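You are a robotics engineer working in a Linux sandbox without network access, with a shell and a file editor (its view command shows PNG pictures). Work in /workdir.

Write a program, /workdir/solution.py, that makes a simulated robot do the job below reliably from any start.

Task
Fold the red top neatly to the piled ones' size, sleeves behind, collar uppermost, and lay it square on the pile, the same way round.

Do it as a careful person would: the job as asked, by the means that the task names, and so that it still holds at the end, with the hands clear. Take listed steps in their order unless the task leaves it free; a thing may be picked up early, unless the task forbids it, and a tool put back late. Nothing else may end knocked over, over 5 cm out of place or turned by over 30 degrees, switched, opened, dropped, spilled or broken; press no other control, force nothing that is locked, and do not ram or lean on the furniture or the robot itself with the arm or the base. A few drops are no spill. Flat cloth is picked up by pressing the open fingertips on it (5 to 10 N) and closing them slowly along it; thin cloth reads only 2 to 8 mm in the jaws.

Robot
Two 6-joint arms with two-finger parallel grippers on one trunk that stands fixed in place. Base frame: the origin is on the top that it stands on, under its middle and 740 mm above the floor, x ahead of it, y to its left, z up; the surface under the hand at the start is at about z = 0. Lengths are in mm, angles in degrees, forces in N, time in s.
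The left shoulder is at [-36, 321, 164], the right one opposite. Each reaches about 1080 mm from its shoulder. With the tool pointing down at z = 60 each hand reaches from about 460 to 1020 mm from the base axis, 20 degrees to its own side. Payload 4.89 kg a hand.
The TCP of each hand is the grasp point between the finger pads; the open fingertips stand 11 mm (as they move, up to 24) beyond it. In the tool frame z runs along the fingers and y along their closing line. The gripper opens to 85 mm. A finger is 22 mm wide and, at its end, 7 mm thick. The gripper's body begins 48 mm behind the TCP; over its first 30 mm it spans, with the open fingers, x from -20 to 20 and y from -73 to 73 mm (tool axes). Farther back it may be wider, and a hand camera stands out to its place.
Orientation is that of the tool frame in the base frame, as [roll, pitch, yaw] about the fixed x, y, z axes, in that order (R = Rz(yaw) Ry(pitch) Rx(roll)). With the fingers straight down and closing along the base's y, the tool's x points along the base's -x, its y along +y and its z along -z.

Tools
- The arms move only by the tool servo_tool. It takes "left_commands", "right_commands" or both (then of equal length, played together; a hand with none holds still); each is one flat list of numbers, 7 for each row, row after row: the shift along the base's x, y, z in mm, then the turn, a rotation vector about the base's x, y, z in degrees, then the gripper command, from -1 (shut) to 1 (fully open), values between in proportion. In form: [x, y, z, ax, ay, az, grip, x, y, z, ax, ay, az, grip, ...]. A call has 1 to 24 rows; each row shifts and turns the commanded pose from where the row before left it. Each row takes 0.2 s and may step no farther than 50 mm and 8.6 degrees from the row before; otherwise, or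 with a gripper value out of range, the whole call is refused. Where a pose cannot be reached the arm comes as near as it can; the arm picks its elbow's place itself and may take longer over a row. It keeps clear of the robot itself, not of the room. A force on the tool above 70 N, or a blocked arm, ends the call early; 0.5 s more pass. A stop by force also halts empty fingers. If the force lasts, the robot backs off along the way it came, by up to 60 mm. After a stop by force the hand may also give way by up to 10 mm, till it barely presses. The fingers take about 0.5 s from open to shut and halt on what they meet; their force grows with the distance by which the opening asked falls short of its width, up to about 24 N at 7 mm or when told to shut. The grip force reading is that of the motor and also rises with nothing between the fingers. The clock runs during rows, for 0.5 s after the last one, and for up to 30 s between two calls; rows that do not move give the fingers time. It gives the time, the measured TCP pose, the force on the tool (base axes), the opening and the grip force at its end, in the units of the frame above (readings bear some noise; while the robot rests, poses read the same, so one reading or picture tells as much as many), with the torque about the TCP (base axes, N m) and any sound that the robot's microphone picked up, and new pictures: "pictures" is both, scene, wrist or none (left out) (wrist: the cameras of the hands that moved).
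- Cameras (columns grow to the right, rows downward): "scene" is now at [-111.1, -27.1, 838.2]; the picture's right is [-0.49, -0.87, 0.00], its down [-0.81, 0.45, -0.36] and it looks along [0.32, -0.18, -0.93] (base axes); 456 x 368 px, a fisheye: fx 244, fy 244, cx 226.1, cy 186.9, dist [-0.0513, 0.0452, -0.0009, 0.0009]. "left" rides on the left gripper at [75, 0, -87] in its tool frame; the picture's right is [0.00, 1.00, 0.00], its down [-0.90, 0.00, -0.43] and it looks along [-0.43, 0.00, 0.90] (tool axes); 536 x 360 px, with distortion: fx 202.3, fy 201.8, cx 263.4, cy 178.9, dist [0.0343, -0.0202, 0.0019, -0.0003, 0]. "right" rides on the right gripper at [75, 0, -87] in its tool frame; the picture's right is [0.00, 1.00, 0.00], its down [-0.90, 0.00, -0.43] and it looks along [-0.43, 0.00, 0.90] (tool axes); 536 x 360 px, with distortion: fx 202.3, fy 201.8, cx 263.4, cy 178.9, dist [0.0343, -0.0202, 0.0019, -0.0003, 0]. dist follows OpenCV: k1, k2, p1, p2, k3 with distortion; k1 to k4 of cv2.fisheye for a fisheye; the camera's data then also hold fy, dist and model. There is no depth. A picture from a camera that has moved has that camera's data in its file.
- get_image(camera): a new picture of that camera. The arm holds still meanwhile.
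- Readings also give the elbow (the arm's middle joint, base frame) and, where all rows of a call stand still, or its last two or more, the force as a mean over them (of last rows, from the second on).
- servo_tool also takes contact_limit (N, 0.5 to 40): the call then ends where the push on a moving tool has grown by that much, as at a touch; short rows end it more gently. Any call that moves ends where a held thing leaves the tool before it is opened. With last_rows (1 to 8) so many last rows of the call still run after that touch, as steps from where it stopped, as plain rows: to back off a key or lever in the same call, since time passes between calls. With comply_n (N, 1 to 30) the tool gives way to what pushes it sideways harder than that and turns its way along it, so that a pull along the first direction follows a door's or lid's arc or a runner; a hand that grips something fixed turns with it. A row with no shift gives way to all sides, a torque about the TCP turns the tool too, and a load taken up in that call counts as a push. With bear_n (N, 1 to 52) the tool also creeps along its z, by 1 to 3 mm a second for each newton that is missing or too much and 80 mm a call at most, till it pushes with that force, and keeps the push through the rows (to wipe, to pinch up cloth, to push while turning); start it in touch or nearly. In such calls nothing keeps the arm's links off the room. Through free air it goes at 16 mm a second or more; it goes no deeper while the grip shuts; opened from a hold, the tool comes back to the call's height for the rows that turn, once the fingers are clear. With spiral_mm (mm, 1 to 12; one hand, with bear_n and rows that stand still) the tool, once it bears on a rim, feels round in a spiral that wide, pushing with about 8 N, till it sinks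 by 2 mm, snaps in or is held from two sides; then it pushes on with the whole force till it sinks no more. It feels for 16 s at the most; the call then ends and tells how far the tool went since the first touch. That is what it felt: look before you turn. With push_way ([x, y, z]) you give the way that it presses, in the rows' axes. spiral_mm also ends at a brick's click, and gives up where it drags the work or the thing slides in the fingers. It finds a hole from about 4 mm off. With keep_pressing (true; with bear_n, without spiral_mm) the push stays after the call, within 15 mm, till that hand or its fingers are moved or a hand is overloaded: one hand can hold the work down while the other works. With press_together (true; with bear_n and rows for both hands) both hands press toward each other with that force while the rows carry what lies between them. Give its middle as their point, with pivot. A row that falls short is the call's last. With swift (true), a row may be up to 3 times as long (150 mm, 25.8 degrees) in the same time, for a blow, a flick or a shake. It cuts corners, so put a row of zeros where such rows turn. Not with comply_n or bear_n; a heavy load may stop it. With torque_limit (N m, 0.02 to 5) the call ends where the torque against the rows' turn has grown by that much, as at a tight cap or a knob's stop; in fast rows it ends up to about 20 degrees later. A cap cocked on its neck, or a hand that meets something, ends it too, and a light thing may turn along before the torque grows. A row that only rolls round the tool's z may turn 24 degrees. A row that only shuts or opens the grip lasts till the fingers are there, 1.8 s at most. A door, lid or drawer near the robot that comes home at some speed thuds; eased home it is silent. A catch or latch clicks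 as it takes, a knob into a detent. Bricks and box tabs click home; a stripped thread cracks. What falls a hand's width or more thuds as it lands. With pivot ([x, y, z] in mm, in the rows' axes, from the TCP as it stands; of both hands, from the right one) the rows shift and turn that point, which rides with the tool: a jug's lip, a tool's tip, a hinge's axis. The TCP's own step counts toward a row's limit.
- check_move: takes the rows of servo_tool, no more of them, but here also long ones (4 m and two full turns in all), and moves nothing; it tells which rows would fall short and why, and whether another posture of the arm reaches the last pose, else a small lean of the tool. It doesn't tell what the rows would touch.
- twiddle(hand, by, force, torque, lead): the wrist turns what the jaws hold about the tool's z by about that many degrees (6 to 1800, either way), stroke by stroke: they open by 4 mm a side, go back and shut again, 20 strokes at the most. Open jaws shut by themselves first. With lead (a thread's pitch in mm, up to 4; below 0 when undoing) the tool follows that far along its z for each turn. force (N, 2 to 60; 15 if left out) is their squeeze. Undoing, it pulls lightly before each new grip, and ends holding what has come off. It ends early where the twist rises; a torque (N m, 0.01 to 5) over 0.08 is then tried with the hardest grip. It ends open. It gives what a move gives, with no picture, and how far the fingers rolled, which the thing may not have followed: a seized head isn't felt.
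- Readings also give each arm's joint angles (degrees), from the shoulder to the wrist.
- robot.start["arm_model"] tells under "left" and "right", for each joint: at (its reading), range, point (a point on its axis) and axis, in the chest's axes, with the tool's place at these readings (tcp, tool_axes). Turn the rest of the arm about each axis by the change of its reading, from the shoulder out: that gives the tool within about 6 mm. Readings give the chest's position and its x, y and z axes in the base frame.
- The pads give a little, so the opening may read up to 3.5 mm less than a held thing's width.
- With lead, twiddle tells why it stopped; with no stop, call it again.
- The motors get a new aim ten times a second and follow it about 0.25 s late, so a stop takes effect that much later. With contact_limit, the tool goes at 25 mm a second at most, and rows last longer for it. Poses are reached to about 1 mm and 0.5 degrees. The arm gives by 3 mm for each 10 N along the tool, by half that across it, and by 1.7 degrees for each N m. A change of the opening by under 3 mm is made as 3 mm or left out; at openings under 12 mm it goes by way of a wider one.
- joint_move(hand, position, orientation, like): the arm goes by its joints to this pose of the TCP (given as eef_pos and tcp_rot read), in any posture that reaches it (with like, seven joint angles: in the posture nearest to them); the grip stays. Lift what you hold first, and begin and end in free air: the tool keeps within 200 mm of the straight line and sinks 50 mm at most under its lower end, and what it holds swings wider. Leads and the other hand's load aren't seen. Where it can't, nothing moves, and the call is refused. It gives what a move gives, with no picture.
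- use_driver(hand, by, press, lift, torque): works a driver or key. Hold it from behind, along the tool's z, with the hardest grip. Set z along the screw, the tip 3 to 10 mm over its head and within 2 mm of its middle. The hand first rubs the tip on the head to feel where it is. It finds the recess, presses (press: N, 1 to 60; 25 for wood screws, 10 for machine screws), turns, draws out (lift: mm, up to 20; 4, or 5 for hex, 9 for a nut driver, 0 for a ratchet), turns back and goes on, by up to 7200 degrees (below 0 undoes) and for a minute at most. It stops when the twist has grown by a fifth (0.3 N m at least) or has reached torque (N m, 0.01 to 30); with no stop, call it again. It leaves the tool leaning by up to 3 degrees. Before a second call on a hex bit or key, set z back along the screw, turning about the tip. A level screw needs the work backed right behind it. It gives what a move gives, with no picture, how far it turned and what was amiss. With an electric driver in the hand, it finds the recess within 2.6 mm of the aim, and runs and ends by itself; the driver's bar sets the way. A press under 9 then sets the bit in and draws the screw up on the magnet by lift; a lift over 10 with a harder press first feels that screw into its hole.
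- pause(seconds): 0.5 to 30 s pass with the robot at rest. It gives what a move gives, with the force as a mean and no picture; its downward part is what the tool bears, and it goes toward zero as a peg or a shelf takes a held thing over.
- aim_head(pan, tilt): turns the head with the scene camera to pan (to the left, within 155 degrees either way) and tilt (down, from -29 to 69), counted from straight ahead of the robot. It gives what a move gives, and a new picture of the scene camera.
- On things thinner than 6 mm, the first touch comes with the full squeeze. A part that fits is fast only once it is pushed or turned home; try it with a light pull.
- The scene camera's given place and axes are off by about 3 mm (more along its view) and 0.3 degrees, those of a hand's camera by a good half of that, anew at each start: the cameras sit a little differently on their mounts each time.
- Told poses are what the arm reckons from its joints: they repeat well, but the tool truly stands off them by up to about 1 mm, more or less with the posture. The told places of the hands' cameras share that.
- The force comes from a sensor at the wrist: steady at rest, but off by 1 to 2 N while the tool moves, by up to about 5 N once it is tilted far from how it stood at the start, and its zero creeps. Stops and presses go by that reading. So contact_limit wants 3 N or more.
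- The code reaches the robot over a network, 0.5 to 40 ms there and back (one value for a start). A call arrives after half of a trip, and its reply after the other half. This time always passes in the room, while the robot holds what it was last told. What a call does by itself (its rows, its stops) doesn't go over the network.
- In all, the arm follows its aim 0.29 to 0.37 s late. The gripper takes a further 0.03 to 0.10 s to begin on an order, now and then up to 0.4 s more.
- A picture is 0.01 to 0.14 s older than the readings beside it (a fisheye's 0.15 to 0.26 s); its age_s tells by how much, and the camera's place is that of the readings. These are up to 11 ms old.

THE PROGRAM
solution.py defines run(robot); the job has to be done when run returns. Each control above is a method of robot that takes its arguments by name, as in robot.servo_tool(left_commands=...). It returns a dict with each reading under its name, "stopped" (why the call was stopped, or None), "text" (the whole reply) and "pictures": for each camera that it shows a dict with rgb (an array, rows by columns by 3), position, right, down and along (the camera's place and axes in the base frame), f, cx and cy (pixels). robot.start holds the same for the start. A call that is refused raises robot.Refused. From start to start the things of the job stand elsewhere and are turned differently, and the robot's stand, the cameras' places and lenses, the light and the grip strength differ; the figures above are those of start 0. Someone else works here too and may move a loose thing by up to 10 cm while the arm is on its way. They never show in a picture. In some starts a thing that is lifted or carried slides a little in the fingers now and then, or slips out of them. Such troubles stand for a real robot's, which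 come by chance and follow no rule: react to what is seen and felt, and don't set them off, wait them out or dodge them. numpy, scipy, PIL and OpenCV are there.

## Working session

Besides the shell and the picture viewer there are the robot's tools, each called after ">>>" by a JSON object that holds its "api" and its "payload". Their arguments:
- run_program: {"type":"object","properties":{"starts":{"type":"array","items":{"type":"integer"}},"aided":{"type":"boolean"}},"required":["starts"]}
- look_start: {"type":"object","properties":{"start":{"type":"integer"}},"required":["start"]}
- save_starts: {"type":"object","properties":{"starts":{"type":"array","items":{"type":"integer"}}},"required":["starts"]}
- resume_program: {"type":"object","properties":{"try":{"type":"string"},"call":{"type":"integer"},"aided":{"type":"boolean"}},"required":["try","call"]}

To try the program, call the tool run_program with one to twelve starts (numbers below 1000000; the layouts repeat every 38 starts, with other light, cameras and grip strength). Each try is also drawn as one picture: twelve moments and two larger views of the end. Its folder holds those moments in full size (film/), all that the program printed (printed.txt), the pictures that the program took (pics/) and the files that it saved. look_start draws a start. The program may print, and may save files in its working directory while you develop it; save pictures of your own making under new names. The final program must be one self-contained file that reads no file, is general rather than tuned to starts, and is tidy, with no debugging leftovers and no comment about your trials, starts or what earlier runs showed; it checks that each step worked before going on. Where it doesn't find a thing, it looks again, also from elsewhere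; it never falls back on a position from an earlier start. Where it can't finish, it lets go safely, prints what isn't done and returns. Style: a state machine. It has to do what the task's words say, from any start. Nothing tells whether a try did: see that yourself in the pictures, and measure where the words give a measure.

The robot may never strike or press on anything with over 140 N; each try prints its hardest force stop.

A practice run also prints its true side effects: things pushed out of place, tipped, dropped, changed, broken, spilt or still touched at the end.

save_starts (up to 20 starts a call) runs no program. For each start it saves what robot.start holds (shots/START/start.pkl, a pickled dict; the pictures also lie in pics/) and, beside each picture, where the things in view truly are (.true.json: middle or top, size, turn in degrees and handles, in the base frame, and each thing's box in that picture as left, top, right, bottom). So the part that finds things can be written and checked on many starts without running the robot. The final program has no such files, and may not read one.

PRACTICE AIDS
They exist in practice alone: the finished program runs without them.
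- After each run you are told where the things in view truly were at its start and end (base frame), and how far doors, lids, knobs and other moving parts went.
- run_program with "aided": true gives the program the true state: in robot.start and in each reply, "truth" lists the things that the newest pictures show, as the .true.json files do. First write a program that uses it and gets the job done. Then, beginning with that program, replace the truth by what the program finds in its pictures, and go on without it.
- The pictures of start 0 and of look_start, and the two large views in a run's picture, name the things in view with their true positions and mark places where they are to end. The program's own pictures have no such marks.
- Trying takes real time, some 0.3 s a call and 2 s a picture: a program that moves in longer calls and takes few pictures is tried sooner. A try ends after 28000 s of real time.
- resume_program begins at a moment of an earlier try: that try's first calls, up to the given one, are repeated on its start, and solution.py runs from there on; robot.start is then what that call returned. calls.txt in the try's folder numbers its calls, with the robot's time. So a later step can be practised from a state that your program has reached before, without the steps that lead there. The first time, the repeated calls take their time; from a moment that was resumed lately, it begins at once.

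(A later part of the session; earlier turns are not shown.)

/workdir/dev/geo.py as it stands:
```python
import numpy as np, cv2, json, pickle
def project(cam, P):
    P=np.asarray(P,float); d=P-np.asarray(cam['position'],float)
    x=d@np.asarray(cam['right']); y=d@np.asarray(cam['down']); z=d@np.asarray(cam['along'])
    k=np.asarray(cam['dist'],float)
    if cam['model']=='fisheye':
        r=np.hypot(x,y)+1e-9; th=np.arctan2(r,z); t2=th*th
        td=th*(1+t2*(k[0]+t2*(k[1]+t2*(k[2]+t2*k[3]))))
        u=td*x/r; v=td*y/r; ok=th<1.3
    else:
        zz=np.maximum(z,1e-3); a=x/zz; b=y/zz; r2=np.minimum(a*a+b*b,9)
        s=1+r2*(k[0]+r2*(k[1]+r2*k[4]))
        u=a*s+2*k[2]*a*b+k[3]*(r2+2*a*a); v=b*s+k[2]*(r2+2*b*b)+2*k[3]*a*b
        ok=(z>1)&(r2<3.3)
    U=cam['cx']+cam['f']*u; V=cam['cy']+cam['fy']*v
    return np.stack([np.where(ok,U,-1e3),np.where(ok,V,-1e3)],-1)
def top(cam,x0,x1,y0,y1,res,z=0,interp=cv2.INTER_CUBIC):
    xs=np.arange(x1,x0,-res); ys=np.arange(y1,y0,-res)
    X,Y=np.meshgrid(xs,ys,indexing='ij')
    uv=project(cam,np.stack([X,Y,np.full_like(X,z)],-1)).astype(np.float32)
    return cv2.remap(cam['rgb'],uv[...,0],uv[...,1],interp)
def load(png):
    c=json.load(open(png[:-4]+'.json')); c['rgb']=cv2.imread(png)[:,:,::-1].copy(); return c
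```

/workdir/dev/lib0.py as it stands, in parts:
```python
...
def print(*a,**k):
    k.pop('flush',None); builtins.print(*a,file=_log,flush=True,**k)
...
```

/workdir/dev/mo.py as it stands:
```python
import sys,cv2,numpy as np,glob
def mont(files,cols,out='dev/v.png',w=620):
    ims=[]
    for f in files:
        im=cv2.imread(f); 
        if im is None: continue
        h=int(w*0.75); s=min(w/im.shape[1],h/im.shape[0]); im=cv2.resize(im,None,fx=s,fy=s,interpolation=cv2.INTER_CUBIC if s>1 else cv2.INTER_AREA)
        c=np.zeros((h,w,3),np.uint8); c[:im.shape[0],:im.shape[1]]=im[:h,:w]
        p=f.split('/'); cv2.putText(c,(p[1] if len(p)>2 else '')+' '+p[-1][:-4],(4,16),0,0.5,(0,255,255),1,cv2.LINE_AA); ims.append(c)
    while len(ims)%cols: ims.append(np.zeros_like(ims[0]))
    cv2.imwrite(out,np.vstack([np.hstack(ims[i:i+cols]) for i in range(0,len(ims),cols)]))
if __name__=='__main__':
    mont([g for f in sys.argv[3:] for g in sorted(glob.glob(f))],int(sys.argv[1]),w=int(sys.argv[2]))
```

```bash
cd /workdir; cat dev/e2.py dev/e3.py; cat shots/1/pics/000_scene.true.json | head -c 3000
```

```text
def heapxy(t,q):
    a0,b0=np.array([400,-45.]),np.array([171,-29.]); a,b=[np.array(c[:2]) for c in t['own_corners'][:2]]
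    z=complex(*(b-a))/complex(*(b0-a0)); z/=abs(z); v=complex(*(np.array(q)-a0))*z
    return a+[v.real,v.imag], np.degrees(np.angle(z))
def wrap(a,c=0,per=180): return (a-c+per/2)%per-per/2+c
HD={L:-60,R_:60}
def catch(b,h,P):
    o={L:R_,R_:L}[h]
    b.pic('scene'); b.pic(h)
    c=min(b.red()['own_corners'][:2],key=lambda c:c[2]); c=np.array(c,float)
    hold=b.p[o]
    c[:2]=0.5*(c[:2]+hold[:2]) if 0 else c[:2]
    Rr=side(HD[h],20); z=Rr.apply([0,0,1])
    g=c+[0,0,22]
    b.go({h:(g-z*90,Rr,85)},dict(n=3),tag='pre')
    c=np.array(min(b.red()['own_corners'][:2],key=lambda c:c[2]),float); g=c+[0,0,22]
    b.go({h:(g+z*5,Rr,85),'n':3},tag='in')
    b.go({h:(g+z*3,Rr,0),'n':1},{h:(g,None,0),'n':2},tag='shut')
def run(robot):
    b=Bot(robot); s=start_no(); t=b.red(); print(t)
    if s in (1,2):
        b.go(dict(right=((450,-600,340),None,None)),pictures=None)
        for j in range(22,62,2):
            a=np.radians(j); p=np.array([60,420])+134*np.array([-np.sin(a),-np.cos(a)])+520*np.array([np.cos(a),-np.sin(a)])
            r=b.go(dict(left=((*p,300),None,None),step=30),pictures=None)
            if 'leant' in r['text']: break
        b.go(dict(left=((550,200,300),None,None)))
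        return
    lay0=s in (0,21)
    P=np.array((520,0,0.)) if lay0 else np.array((400,40,0.))
    b.head(0,50)
    park=((P[0]-20,330,330),side(-60,20),85)
    if s in (0,8,16,5):
        p2,a=heapxy(t,(184,-27)); a=wrap(a)
        b.go(dict(right=((*p2,130),down(a),55),left=park))
        b.go(dict(right=((*p2,22),None,None),step=30),dict(right=((*p2,23),None,0),n=3),dict(n=1))
        b.go(dict(right=((*p2,200),None,None)),dict(right=(P+[0,0,890],side(60,30),None)))
        catch(b,L,P)
    else:
        p2,a=heapxy(t,(290,5)); a=wrap(a+90,-45)
        b.go(dict(right=((*p2,130),down(a),45),left=park))
        b.go(dict(right=((*p2,55),None,None),step=30),dict(right=((*p2,54),None,0),n=3),dict(n=1))
        b.go(dict(right=((*p2,200),None,None)),dict(right=(P+[0,0,720],side(60,40),None)))
        catch(b,L,P)
        b.go(dict(right=(P+[0,-150,600],None,None),left=(P+[0,60,560],side(-60,30),None)),dict(right=(P+[0,-200,600],None,85),n=3),dict(right=(P+[-20,-330,400],side(60,20),85),left=(P+[0,0,890],None,None)),tag='swap')
        catch(b,R_,P)
    hd=0 if lay0 else -15
    e=np.array([np.cos(np.radians(hd)),np.sin(np.radians(hd)),0]); n=np.array([-e[1],e[0],0])
    C=np.array([430,20,0.]) if lay0 else np.array([380,0,0.])
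    def T(c,z,half,pitch=50): return dict(left=(c+n*half+[0,0,z],side(hd-90,pitch),None),right=(c-n*half+[0,0,z],side(hd+90,pitch),None))
    b.go(T(C+e*30,520,290),dict(n=2),tag='T')
    for half in (320,340,355,370):
        r=b.go(T(C+e*30,520,half),tag='T%d'%half)
        f=(np.array(r['right_wrist_force'])-r['left_wrist_force'])@n/2
        b.half=half
        if s==5 and half==320: break
        if half==320: f0=f
        elif f-f0>2.5: break
    if lay0:
        b.go(T(C-e*10,400,half),{**T(C+e*330,45,half),'step':30},tag='lay')
    else:
        b.go(T(C-e*200,400,half),{**T(C+e*90,90,half),'step':30},tag='lay')
    b.go(dict(left=(b.p[L]+[0,0,1],None,60),right=(b.p[R_]+[0,0,1],None,60),n=3),dict(left=(b.p[L]+n*50+[0,0,80],None,85),right=(b.p[R_]-n*50+[0,0,80],None,85)),tag='let go')
    c=np.array(b.red()['centre'],float)
    b.go(dict(right=((c[0]+10,c[1]-20,330),down(0),85),left=((500,450,350),None,None)),tag='look')
    k=np.array(b.red()['neck'],float)
    b.go(dict(right=((k[0]-20,k[1],150),down(0),85)),tag='look')
def run(robot):
    b=Bot(robot); s=start_no(); print(os.getcwd())
    try: print('variant',variant())
    except Exception as e: print(e)
    if s==21:
        b.go(dict(right=((520,-150,200),down(90,25,-90),45),left=((540,250,200),down(-90,25,90),45)))
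        pinch(b,{L:((547,124),down(-90+15,25,90)),R_:((519,-64),down(90-18,25,-90))})
        c=np.array([450,-20,0.]); n=ax(90)
        def H(c,z,half,tw,pit=0):
            P=Rot.from_rotvec(np.radians(pit)*ax(90))
            return dict(left=(c+n*half+Z*z,P*down(-90+tw,25,90),None),right=(c-n*half+Z*z,P*down(90-tw,25,-90),None))
        b.go(H(c+[130,30,0],250,95,0),H(c,500,95,0),dict(n=2),tag='lift')
        b.go(H(c,500,95,90),tag='90')
        b.go(H(c,500,92,135),tag='135')
        b.go(H(c,500,88,175),tag='175')
        b.go(H(c+[-80,0,0],440,88,175),dict(n=2),{**H(c+[300,0,0],40,88,175,35),'step':30},tag='land')
        b.go(dict(left=(b.p[L]+Z*.5,None,22),right=(b.p[R_]+Z*.5,None,22),n=3),{h:(b.p[h]-b.R[h].apply([0,0,80]),None,22) for h in (L,R_)},tag='let go')
        b.go(dict(left=((500,400,350),down(0),85),right=((600,-30,320),down(0),85)),tag='look')
    if s==0:
        b.go(dict(right=((600,-250,200),down(60,25,-90),45),left=((600,250,200),down(-60,25,90),45)))
        pinch(b,{L:((686,178),down(-90+36,25,90)),R_:((667,-212),down(90-33,25,-90))})
        c=np.array([450,-20,0.]); n=ax(90)
        def H(c,z,half,tw,pit=0):
            P=Rot.from_rotvec(np.radians(pit)*ax(90))
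            return dict(left=(c+n*half+Z*z,P*down(-90+tw,25,90),None),right=(c-n*half+Z*z,P*down(90-tw,25,-90),None))
        b.go(H(c+[200,0,0],250,180,20),H(c,500,175,0),dict(n=2),tag='lift')
        b.go(H(c,500,185,0),tag='wide')
        b.go(H(c+[-60,-20,0],390,180,0),dict(n=2),{**H(c+[270,-20,0],35,180,0,35),'step':30},tag='land')
        b.go(dict(left=(b.p[L]+Z*.5,None,22),right=(b.p[R_]+Z*.5,None,22),n=3),{h:(b.p[h]-b.R[h].apply([0,0,80]),None,22) for h in (L,R_)},tag='let go')
        b.go(dict(left=((500,400,350),down(0),85),right=((600,-30,320),down(0),85)),tag='look')
{"time_s": 0.0, "things": [{"name": "red thermal top", "centre": [305.0, -30.0, 27.0], "corners": [[169.0, -32.0, 3.0], [270.0, -115.0, 1.0], [405.0, -48.0, 23.0], [271.0, 63.0, 13.0]], "top_z": 76.0, "own_corners": [[400.0, -45.0, 2.0], [171.0, -29.0, 4.0], [259.0, -5.0, 1.0], [321.0, -23.0, 1.0]], "lies_open": 0.16, "neck": [242.0, -95.0, 2.0], "box": [168, 191, 215, 251]}, {"name": "folded blue thermal top", "centre": [568.0, -310.0, 39.0], "size": [203.0, 204.0, 26.0], "yaw": 118.0, "tilt": 0, "foot_top_z": [26.0, 52.0], "box": [208, 125, 265, 169]}, {"name": "folded green thermal top", "centre": [574.0, -319.0, 13.0], "size": [203.0, 204.0, 26.0], "yaw": 115.0, "tilt": 0, "foot_top_z": [-2.0, 28.0], "box": [208, 144, 264, 171]}]}
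```

```bash
cd /workdir; ls runs/006_start21 runs/006_start21/pics runs/007_start21 runs/007_start21/film runs/007_start21/pics; cat runs/007_start21/log.txt | cut -c1-420
```

```text
runs/006_start21:
calls.txt
film
film.png
log.txt
pics
printed.txt
solution.py

runs/006_start21/pics:
000_left.json
000_left.png
000_right.json
000_right.png
000_scene.json
000_scene.png
001_scene.json
001_scene.png
002_left.json
002_left.png
002_right.json
002_right.png
002_scene.json
002_scene.png
003_right.json
003_right.png
003_scene.json
003_scene.png
004_right.json
004_right.png
004_scene.json
004_scene.png
005_scene.json
005_scene.png
006_left.json
006_left.png
007_left.json
007_left.png
007_scene.json
007_scene.png
008_left.json
008_left.png
008_scene.json
008_scene.png
009_left.json
009_left.png
009_scene.json
009_scene.png
010_left.json
010_left.png
010_right.json
010_right.png
010_scene.json
010_scene.png
011_scene.json
011_scene.png
012_right.json
012_right.png
013_right.json
013_right.png
013_scene.json
013_scene.png
014_right.json
014_right.png
014_scene.json
014_scene.png
015_right.json
015_right.png
015_scene.json
015_scene.png
016_left.json
016_left.png
016_right.json
016_right.png
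016_scene.json
016_scene.png
017_left.json
017_left.png
017_right.json
017_right.png
017_scene.json
017_scene.png
018_left.json
018_left.png
018_right.json
018_right.png
018_scene.json
018_scene.png
019_left.json
019_left.png
019_right.json
019_right.png
019_scene.json
019_scene.png
020_left.json
020_left.png
020_right.json
020_right.png
020_scene.json
020_scene.png
021_left.json
021_left.png
021_right.json
021_right.png
021_scene.json
021_scene.png
022_left.json
022_left.png
022_right.json
022_right.png
022_scene.json
022_scene.png
023_left.json
023_left.png
023_right.json
023_right.png
023_scene.json
023_scene.png
024_right.json
024_right.png
024_scene.json
024_scene.png

runs/007_start21:
calls.txt
film
film.png
log.txt
pics
printed.txt
solution.py

runs/007_start21/film:
00_0s.png
01_13s.png
02_24s.png
03_32s.png
04_47s.png
05_54s.png
06_61s.png
07_78s.png
08_83s.png
09_84s.png
10_94s.png
11_97s.png

runs/007_start21/pics:
033_right.json
033_right.png
033_scene.json
033_scene.png
034_left.json
034_left.png
034_right.json
034_right.png
034_scene.json
034_scene.png
035_left.json
035_left.png
035_right.json
035_right.png
035_scene.json
035_scene.png
036_left.json
036_left.png
036_right.json
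036_right.png
036_scene.json
036_scene.png
037_left.json
037_left.png
037_right.json
037_right.png
037_scene.json
037_scene.png
038_left.json
038_left.png
038_right.json
038_right.png
038_scene.json
038_scene.png
039_left.json
039_left.png
039_right.json
039_right.png
039_scene.json
039_scene.png
040_left.json
040_left.png
040_right.json
040_right.png
040_scene.json
040_scene.png
041_left.json
041_left.png
041_right.json
041_right.png
041_scene.json
041_scene.png
042_left.json
042_left.png
042_right.json
042_right.png
042_scene.json
042_scene.png
043_left.json
043_left.png
043_right.json
043_right.png
043_scene.json
043_scene.png
/workdir/runs/007_start21
variant 0
#1  real 7 t=59.3 ([539.5, 249.9, 201.1], [-0.8, -0.9, 0.0], 46.8, 'j1', -7.9) ([520.1, -149.0, 199.8], [0.3, 0.9, 0.8], 46.4, 'j1', 4.5) ['hardest press of base, trunk or arm so far: 46 N']
     T [[762.0, -335.0, 4.0], [799.0, 402.0, 6.0], [568.0, 188.0, 1.0], [536.0, -139.0, 6.0]] neck [516.0, 31.0, 2.0] c [659.0, 9.0, 8.0] 0.57 46.0
#2 above real 11 t=60.8 ([546.1, 133.3, 95.2], [-0.8, -0.2, -0.3], 46.8, 'j1', 6.0) ([519.7, -72.0, 94.1], [0.4, 0.7, 0.9], 46.4, 'j1', 13.4) ['hardest press of base, trunk or arm so far: 46 N']
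     T [[762.0, -335.0, 4.0], [799.0, 402.0, 6.0], [568.0, 188.0, 1.0], [536.0, -139.0, 6.0]] neck [516.0, 31.0, 2.0] c [659.0, 9.0, 8.0] 0.57 46.0
#3 pinch real 104 t=74.5 ([546.3, 134.0, 30.3], [-0.7, -0.2, 0.2], 2.9, 'j1', 5.8) ([519.8, -72.9, 29.1], [0.7, 0.8, 1.5], 2.5, 'j1', 13.1) ['hardest press of base, trunk or arm so far: 46 N']
     T [[761.0, -333.0, 4.0], [802.0, 391.0, 5.0], [554.0, 178.0, 7.0], [518.0, -125.0, 3.0]] neck [506.0, 25.0, 3.0] c [646.0, 10.0, 8.0] 0.56 35.0
#4 lift real 143 t=77.8 ([448.9, 75.6, 500.6], [-0.5, -1.2, -1.5], 2.9, 'j1', 15.0) ([450.1, -114.5, 500.2], [0.5, 1.1, 0.0], 2.2, 'j1', 9.9) ['hardest press of base, trunk or arm so far: 46 N']
     T [[497.0, -110.0, 92.0], [453.0, 100.0, 92.0], [448.0, 105.0, 446.0], [464.0, -131.0, 436.0]] neck [417.0, -28.0, 445.0] c [460.0, -19.0, 273.0] 0.13 485.0
#5 90 real 168 t=80.8 ([448.8, 75.4, 500.5], [-0.9, -1.0, -0.9], 2.5, 'j1', 14.9) ([450.2, -114.4, 499.7], [0.2, 0.8, 0.2], 2.2, 'j1', 9.9) ['hardest press of base, trunk or arm so far: 46 N']
     T [[435.0, -110.0, 93.0], [427.0, 91.0, 95.0], [441.0, 88.0, 449.0], [438.0, -124.0, 439.0]] neck [435.0, -24.0, 450.0] c [432.0, -20.0, 276.0] 0.11 489.0
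#6 135 real 185 t=82.7 ([448.7, 72.9, 500.5], [-0.5, -0.4, -0.9], 2.5, 'j1', 15.3) ([450.3, -110.8, 499.9], [0.5, 0.7, 0.6], 2.2, 'j1', 10.3) ['hardest press of base, trunk or arm so far: 46 N']
     T [[441.0, -101.0, 93.0], [427.0, 72.0, 100.0], [431.0, 76.0, 454.0], [435.0, -112.0, 440.0]] neck [440.0, -24.0, 447.0] c [435.0, -21.0, 279.0] 0.1 494.0
#7 175 real 200 t=84.4 ([448.7, 68.2, 500.4], [-0.4, -0.5, -0.6], 2.5, 'j1', 15.8) ([450.2, -106.9, 499.7], [0.7, 0.6, 0.3], 2.2, 'j1', 10.6) ['hardest press of base, trunk or arm so far: 46 N']
     T [[443.0, -101.0, 97.0], [432.0, 62.0, 105.0], [434.0, 63.0, 458.0], [436.0, -100.0, 444.0]] neck [446.0, -24.0, 443.0] c [441.0, -21.0, 282.0] 0.09 496.0
#8 land real 261 t=90.0 ([748.7, 68.7, 39.7], [-1.8, -1.0, -0.5], 2.5, 'j1', 7.9) ([749.7, -107.4, 38.8], [0.7, 0.4, -0.1], 2.2, 'j1', 5.2) ['hardest press of base, trunk or arm so far: 46 N']
     T [[407.0, -113.0, 3.0], [438.0, 83.0, 2.0], [707.0, 64.0, 33.0], [696.0, -103.0, 26.0]] neck [739.0, -22.0, 2.0] c [553.0, -19.0, 12.0] 0.46 47.0
#9 let go real 300 t=93.5 ([773.7, 98.6, 97.5], [-1.4, -1.1, -1.3], 22.0, 'j1', 5.7) ([783.8, -135.6, 92.5], [1.6, 0.9, -0.8], 21.6, 'j1', 3.2) ['the left wrist leant on something, up to 83 N', 'hardest press of base, trunk or arm so far: 128 N', 'stops so far: 1', 'stopped in row 5 (right hand): the arm was blocked (hand on something outside); the commanded pose is now the measured one']
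     T [[407.0, -113.0, 3.0], [437.0, 83.0, 2.0], [703.0, 68.0, 20.0], [692.0, -107.0, 15.0]] neck [740.0, -22.0, 2.0] c [552.0, -19.0, 11.0] 0.46 46.0
#10 look real 306 t=96.8 ([499.4, 399.5, 348.8], [-0.1, 0.0, -1.3], 85.3, 'j1', -15.0) ([599.7, -29.9, 320.3], [0.4, -0.7, 0.2], 85.3, 'j1', 24.2) ['the right wrist leant on something, up to 15 N', 'hardest press of base, trunk or arm so far: 128 N', 'stops so far: 1']
     T [[407.0, -113.0, 3.0], [437.0, 83.0, 2.0], [703.0, 68.0, 20.0], [692.0, -107.0, 15.0]] neck [740.0, -22.0, 2.0] c [552.0, -19.0, 11.0] 0.46 46.0
```

View /workdir/dev/tops.png

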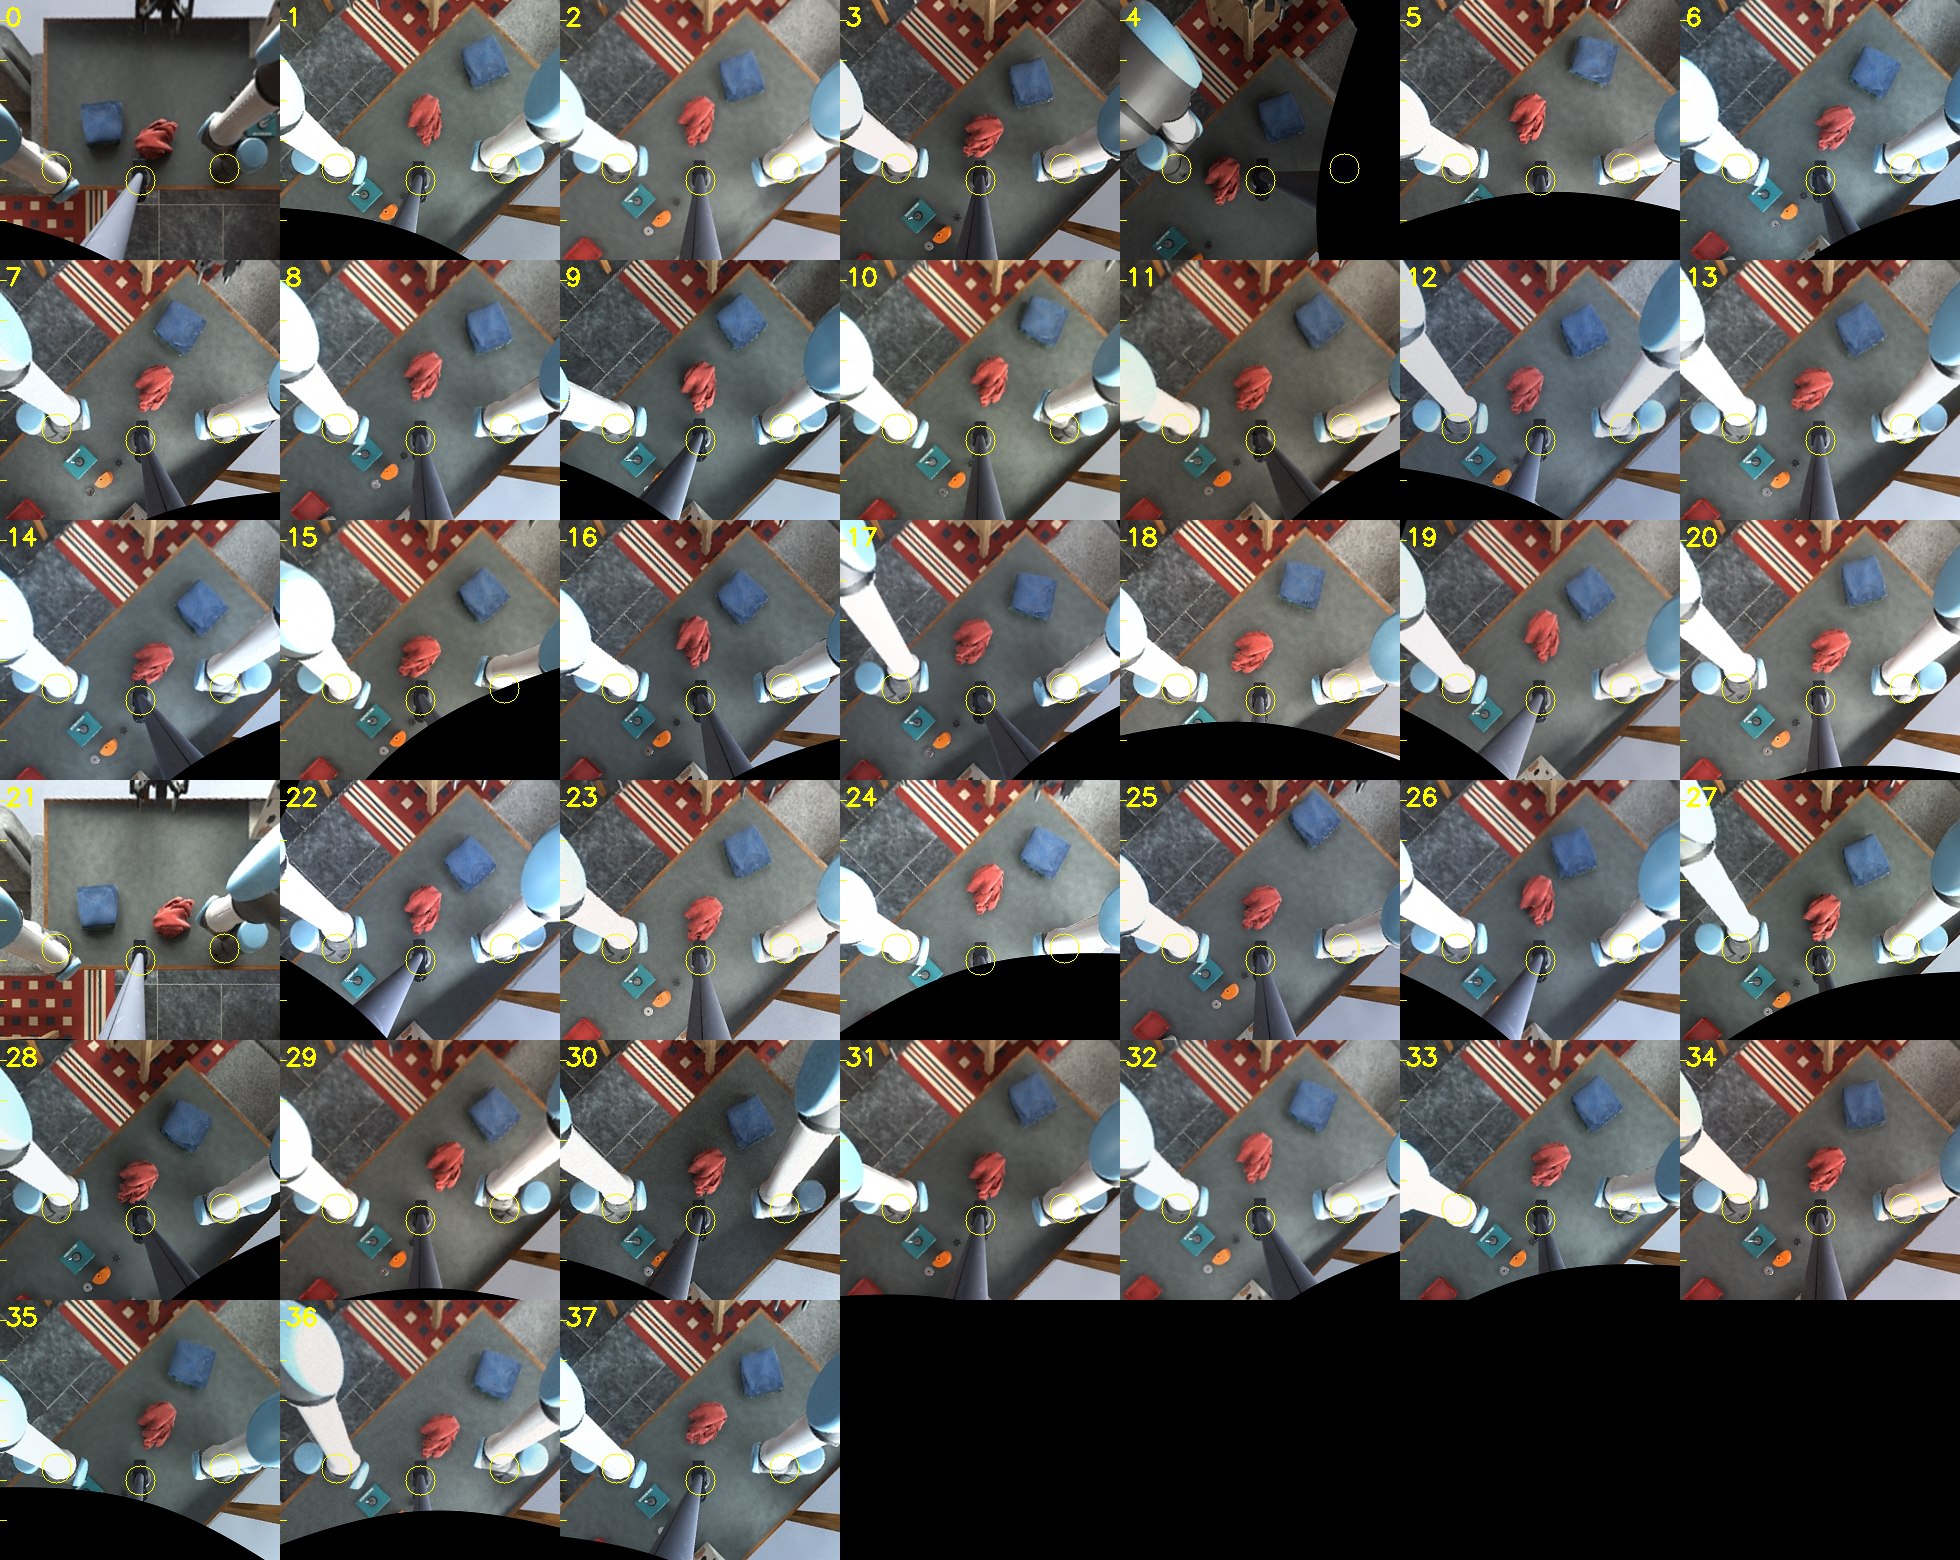

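```bash
cd /workdir; python3 dev/mo.py 3 620 runs/006_start21/pics/023_right.png runs/006_start21/pics/024_right.png runs/006_start21/pics/024_scene.png runs/007_start21/pics/037_scene.png runs/007_start21/pics/040_scene.png runs/007_start21/pics/043_right.png runs/006_start0/pics/017_right.png runs/006_start0/pics/018_right.png runs/006_start21/pics/007_left.png
```

```text
(no output)
```

View /workdir/dev/v.png

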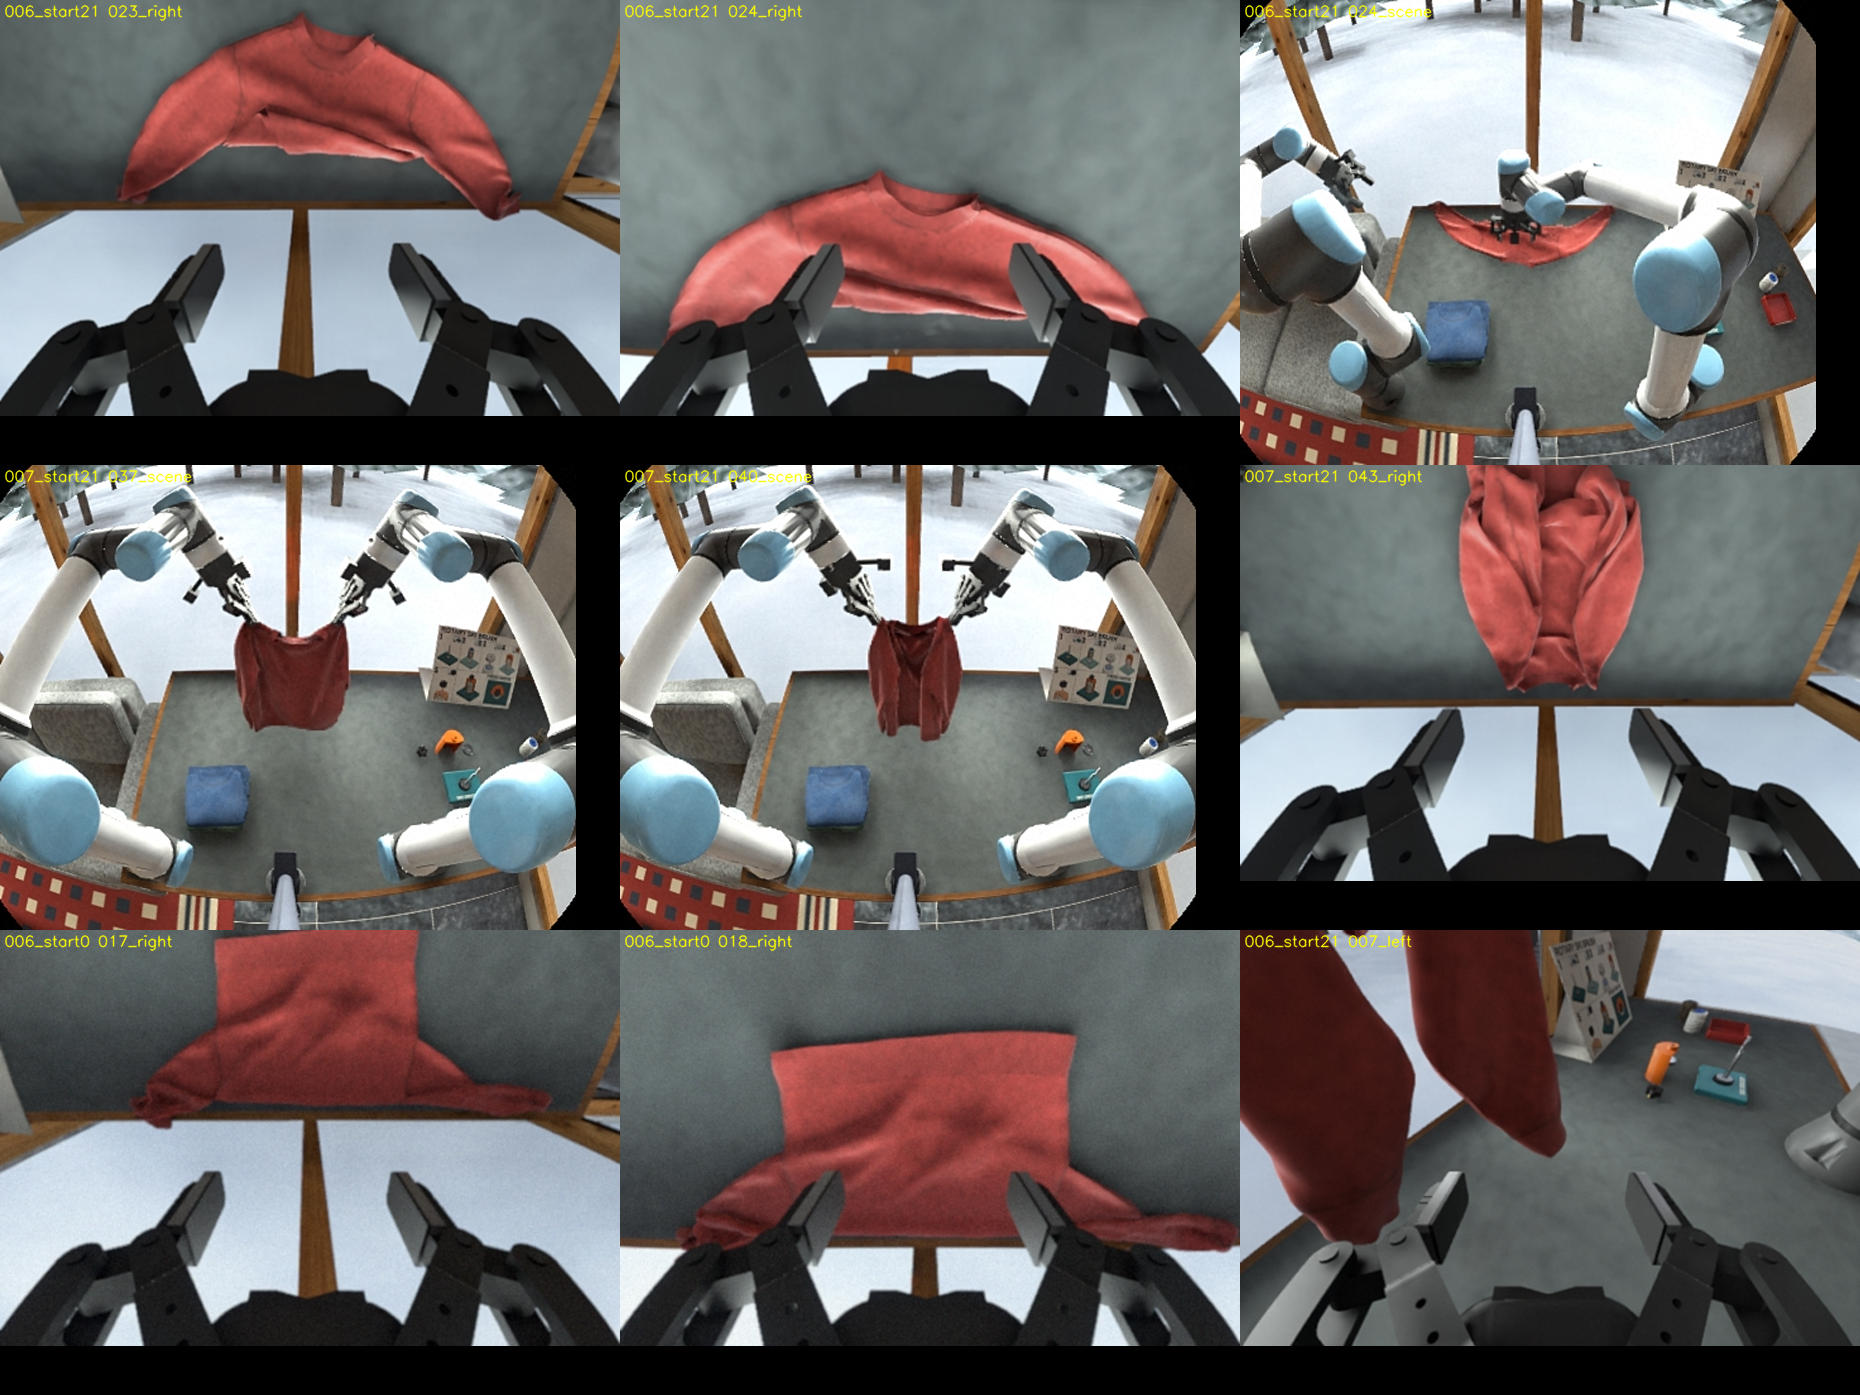

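```bash
cd /workdir; cut -c1-330 runs/006_start1/log.txt | tail -12; cut -c1-330 runs/006_start2/log.txt | tail -5;  tail -c 1500 runs/006_start1/printed.txt; python3 - <<'E'
import json,glob
import numpy as np
for s in range(38):
    th={}
    for f in glob.glob(f'shots/{s}/pics/*.true.json'):
        for t in json.load(open(f))['things']: th[t['name']]=t
    if s==1: print(th.keys()); print([t for n,t in th.items() if 'top' not in n])
    p=th['folded blue thermal top']; st=[t for n,t in th.items() if 'stand' in n]
    print(s,p['centre'][:2],p['yaw'],[ (t.get('centre') or t.get('top'),t.get('size')) for t in st])
E
```

```text
{'name': 'red thermal top', 'centre': [305.0, -30.0, 27.0], 'corners': [[169.0, -32.0, 3.0], [270.0, -115.0, 1.0], [405.0, -48.0, 23.0], [271.0, 63.0, 13.0]], 'top_z': 76.0, 'own_corners': [[400.0, -45.0, 2.0], [171.0, -29.0, 4.0], [259.0, -5.0, 1.0], [321.0, -23.0, 1.0]], 'lies_open': 0.16, 'neck': [242.0, -95.0, 2.0]}
#1  real 2 t=1.9 ([570.1, 178.1, 274.5], [0.0, -0.1, 0.1], 85.2, 'j1', 11.6) ([449.8, -599.2, 340.0], [0.7, 0.3, 0.5], 85.2, 'j1', -43.1) []
     T [[400.0, -45.0, 2.0], [171.0, -29.0, 4.0], [259.0, -5.0, 1.0], [321.0, -23.0, 1.0]] neck [242.0, -95.0, 2.0] c [305.0, -30.0, 27.0] 0.16 76.0
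#2  real 4 t=3.4 ([492.2, 100.6, 299.7], [0.2, 0.1, 0.3], 85.2, 'j1', 22.1) ([450.2, -599.2, 340.0], [0.8, 0.4, 0.5], 85.2, 'j1', -42.9) []
     T [[400.0, -45.0, 2.0], [171.0, -29.0, 4.0], [259.0, -5.0, 1.0], [321.0, -23.0, 1.0]] neck [242.0, -95.0, 2.0] c [305.0, -30.0, 27.0] 0.16 76.0
#3  real 5 t=4.2 ([481.2, 86.0, 299.6], [-0.2, 0.0, -0.2], 85.2, 'j1', 24.0) ([450.3, -599.1, 340.0], [0.8, 0.4, 0.5], 85.2, 'j1', -42.9) []
     T [[400.0, -45.0, 2.0], [171.0, -29.0, 4.0], [259.0, -5.0, 1.0], [321.0, -23.0, 1.0]] neck [242.0, -95.0, 2.0] c [305.0, -30.0, 27.0] 0.16 76.0
#4  real 6 t=5.1 ([468.8, 72.0, 299.3], [0.3, 0.0, 0.1], 85.2, 'j1', 25.9) ([450.3, -599.2, 339.9], [0.8, 0.4, 0.7], 85.2, 'j1', -42.9) ['the left upper arm leant on something, up to 20 N']
     T [[400.0, -45.0, 2.0], [171.0, -29.0, 4.0], [259.0, -5.0, 1.0], [321.0, -23.0, 1.0]] neck [242.0, -95.0, 2.0] c [305.0, -30.0, 27.0] 0.16 76.0
#5  real 13 t=6.5 ([550.4, 200.3, 300.1], [0.0, -0.1, -0.5], 85.2, 'j1', 9.6) ([450.3, -599.1, 340.0], [0.8, 0.4, 0.5], 85.2, 'j1', -42.9) ['the left upper arm leant on something, up to 20 N']
     T [[400.0, -45.0, 2.0], [171.0, -29.0, 4.0], [259.0, -5.0, 1.0], [321.0, -23.0, 1.0]] neck [242.0, -95.0, 2.0] c [305.0, -30.0, 27.0] 0.16 76.0
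     T [[382.0, -30.0, 2.0], [167.0, 51.0, 4.0], [258.0, 49.0, 1.0], [312.0, 14.0, 1.0]] neck [216.0, -32.0, 2.0] c [295.0, 11.0, 27.0] 0.16 76.0
#12  real 19 t=13.4 ([356.7, -27.3, 299.3], [0.8, 0.1, 1.0], 85.1, 'j1', 42.0) ([449.8, -600.7, 339.5], [-0.2, 0.0, -0.3], 85.1, 'j1', -43.0) ['the left upper arm leant on something, up to 30 N']
     T [[382.0, -30.0, 2.0], [167.0, 51.0, 4.0], [258.0, 49.0, 1.0], [312.0, 14.0, 1.0]] neck [216.0, -32.0, 2.0] c [295.0, 11.0, 27.0] 0.16 76.0
#13  real 24 t=15.5 ([549.7, 200.4, 299.7], [0.4, -0.1, 0.4], 85.1, 'j1', 9.6) ([449.8, -600.6, 339.8], [-0.4, 0.2, -0.3], 85.1, 'j1', -43.1) ['the left upper arm leant on something, up to 30 N']
     T [[382.0, -30.0, 2.0], [167.0, 51.0, 4.0], [258.0, 49.0, 1.0], [312.0, 14.0, 1.0]] neck [216.0, -32.0, 2.0] c [295.0, 11.0, 27.0] 0.16 76.0
0 [266.0, 172.0] -80.0 [([260.0, -590.0, 66.0], [140.0, 110.0, 132.0])]
dict_keys(['red thermal top', 'folded blue thermal top', 'folded green thermal top'])
[]
1 [568.0, -310.0] 118.0 []
2 [490.0, -193.0] 113.0 []
3 [461.0, -234.0] 108.0 []
4 [287.0, -84.0] 114.0 []
5 [564.0, -253.0] 168.0 []
6 [511.0, -262.0] 156.0 []
7 [531.0, -181.0] 151.0 []
8 [535.0, -323.0] 116.0 []
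9 [547.0, -185.0] 133.0 []
10 [569.0, -301.0] 160.0 []
11 [565.0, -275.0] 132.0 []
12 [509.0, -202.0] 121.0 []
13 [527.0, -185.0] 125.0 []
14 [433.0, -285.0] 138.0 []
15 [493.0, -295.0] 136.0 []
16 [482.0, -193.0] 141.0 []
17 [497.0, -258.0] 172.0 []
18 [549.0, -204.0] 168.0 []
19 [505.0, -232.0] 132.0 []
20 [563.0, -207.0] 109.0 []
21 [251.0, 195.0] -82.0 [([260.0, -590.0, 66.0], [140.0, 110.0, 132.0])]
22 [446.0, -233.0] 135.0 []
23 [515.0, -223.0] 119.0 []
24 [513.0, -307.0] 154.0 []
25 [671.0, -253.0] 136.0 []
26 [509.0, -155.0] 113.0 []
27 [476.0, -212.0] 118.0 []
28 [443.0, -219.0] 153.0 []
29 [488.0, -341.0] 135.0 []
30 [460.0, -234.0] 120.0 []
31 [572.0, -242.0] 123.0 []
32 [530.0, -248.0] 161.0 []
33 [540.0, -259.0] 131.0 []
34 [539.0, -199.0] 105.0 []
35 [538.0, -246.0] 166.0 []
36 [491.0, -358.0] 162.0 []
37 [513.0, -289.0] 107.0 []
```

```bash
cd /workdir; cat > dev/stand.py <<'E'
import sys; sys.path.insert(0,'dev')
from geo import *
import glob
ims=[]
for s in [1,8,10,15,24,25,29,33,36,37,2,3,5,6,11,14,17,31,32,35]:
    c=load(f'shots/{s}/pics/000_scene.png')
    im=top(c,-300.,200.,50.,550.,1.4,z=15)[:,:,::-1].copy()
    for v in range(-300,200,100): cv2.line(im,(0,int((200-v)/1.4)),(999,int((200-v)/1.4)),(0,255,255))
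    for v in range(100,550,100): cv2.line(im,(int((550-v)/1.4),0),(int((550-v)/1.4),999),(0,255,255))
    cv2.putText(im,str(s),(3,18),0,.7,(0,255,255),2); ims.append(im)
cv2.imwrite('dev/v.png',np.vstack([np.hstack(ims[i:i+5]) for i in range(0,20,5)]))
E
python3 dev/stand.py; python3 -c "
import pickle;d=pickle.load(open('shots/1/start.pkl','rb'));import json;print(json.dumps(d['arm_model']['left'])); print([pickle.load(open(f'shots/{s}/start.pkl','rb'))['left_joint angles'][0] for s in range(38)])"; python3 -c "
import json;print([t for t in json.load(open('shots/0/pics/000_scene.true.json'))['things'] if 'top' not in t['name']])"
```

```text
{"at": [11.6, 8.46, 0.0, 91.5, 99.89, 89.93, 11.6], "range": [[-170.0, 170.0], [-95.0, 112.0], [0.0, 0.0], [2.0, 164.0], [-66.0, 273.0], [-170.0, 170.0], [-175.0, 175.0]], "point": [[60.0, 420.0, 0.0], [32.3, 284.8, 0.0], [32.3, 284.8, 0.0], [119.9, 400.6, 420.4], [498.1, 323.0, 352.5], [472.5, 198.5, 352.5], [570.3, 178.4, 252.4]], "axis": [[0.0, 0.0, -1.0], [0.201, 0.9796, 0.0], [0.0, 0.0, 0.0], [0.201, 0.9796, 0.0], [-0.201, -0.9796, 0.0], [0.9796, -0.201, -0.0013], [0.0015, 0.0009, 1.0]], "slides": [false, false, false, false, false, false, false], "tcp": [570.1, 178.2, 110.4], "tool_axes": [[-1.0, 0.0, 0.0015], [0.0, 1.0, -0.0009], [-0.0015, -0.0009, -1.0]]}
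[44.0, 11.6, 1.4, 3.2, -48.4, 2.9, 14.4, -7.7, 12.9, 4.5, 16.8, 4.2, 0.0, -0.1, 12.5, 19.3, 9.2, -5.3, 5.3, 12.8, -8.5, 42.1, -8.3, -2.6, 10.8, 10.1, -1.6, -5.3, -6.7, 15.4, -5.3, -4.5, 5.7, 25.3, -6.5, 15.4, 19.1, 18.1]
[{'name': 'dust guard', 'centre': [412.0, -560.0, 46.0], 'size': [78.0, 54.0, 92.0], 'yaw': -90.0, 'tilt': 0, 'foot_top_z': [0.0, 92.0]}, {'name': 'clamp disc', 'centre': [400.0, -660.0, 6.0], 'size': [44.0, 44.0, 12.0], 'yaw': -90.0, 'tilt': 0, 'foot_top_z': [0.0, 12.0]}, {'name': 'leaflet', 'centre': [688.0, -750.0, 133.0], 'size': [420.0, 193.0, 265.0], 'yaw': -90.0, 'tilt': 0, 'foot_top_z': [0.0, 265.0], 'box': [228, 4, 316, 85]}, {'name': 'star knob', 'centre': [400.0, -460.0, 12.0], 'size': [42.0, 36.0, 23.0], 'yaw': -90.0, 'tilt': 0, 'foot_top_z': [0.0, 23.0], 'box': [252, 108, 260, 117]}, {'name': 'brush stand', 'centre': [260.0, -590.0, 66.0], 'size': [140.0, 110.0, 132.0], 'yaw': -90.0, 'tilt': 0, 'foot_top_z': [0.0, 132.0], 'box': [287, 106, 319, 143]}, {'name': 'new brush drum', 'centre': [370.0, -950.0, 35.0], 'size': [54.0, 53.0, 70.0], 'yaw': -90.0, 'tilt': 0, 'foot_top_z': [0.0, 70.0]}]
```

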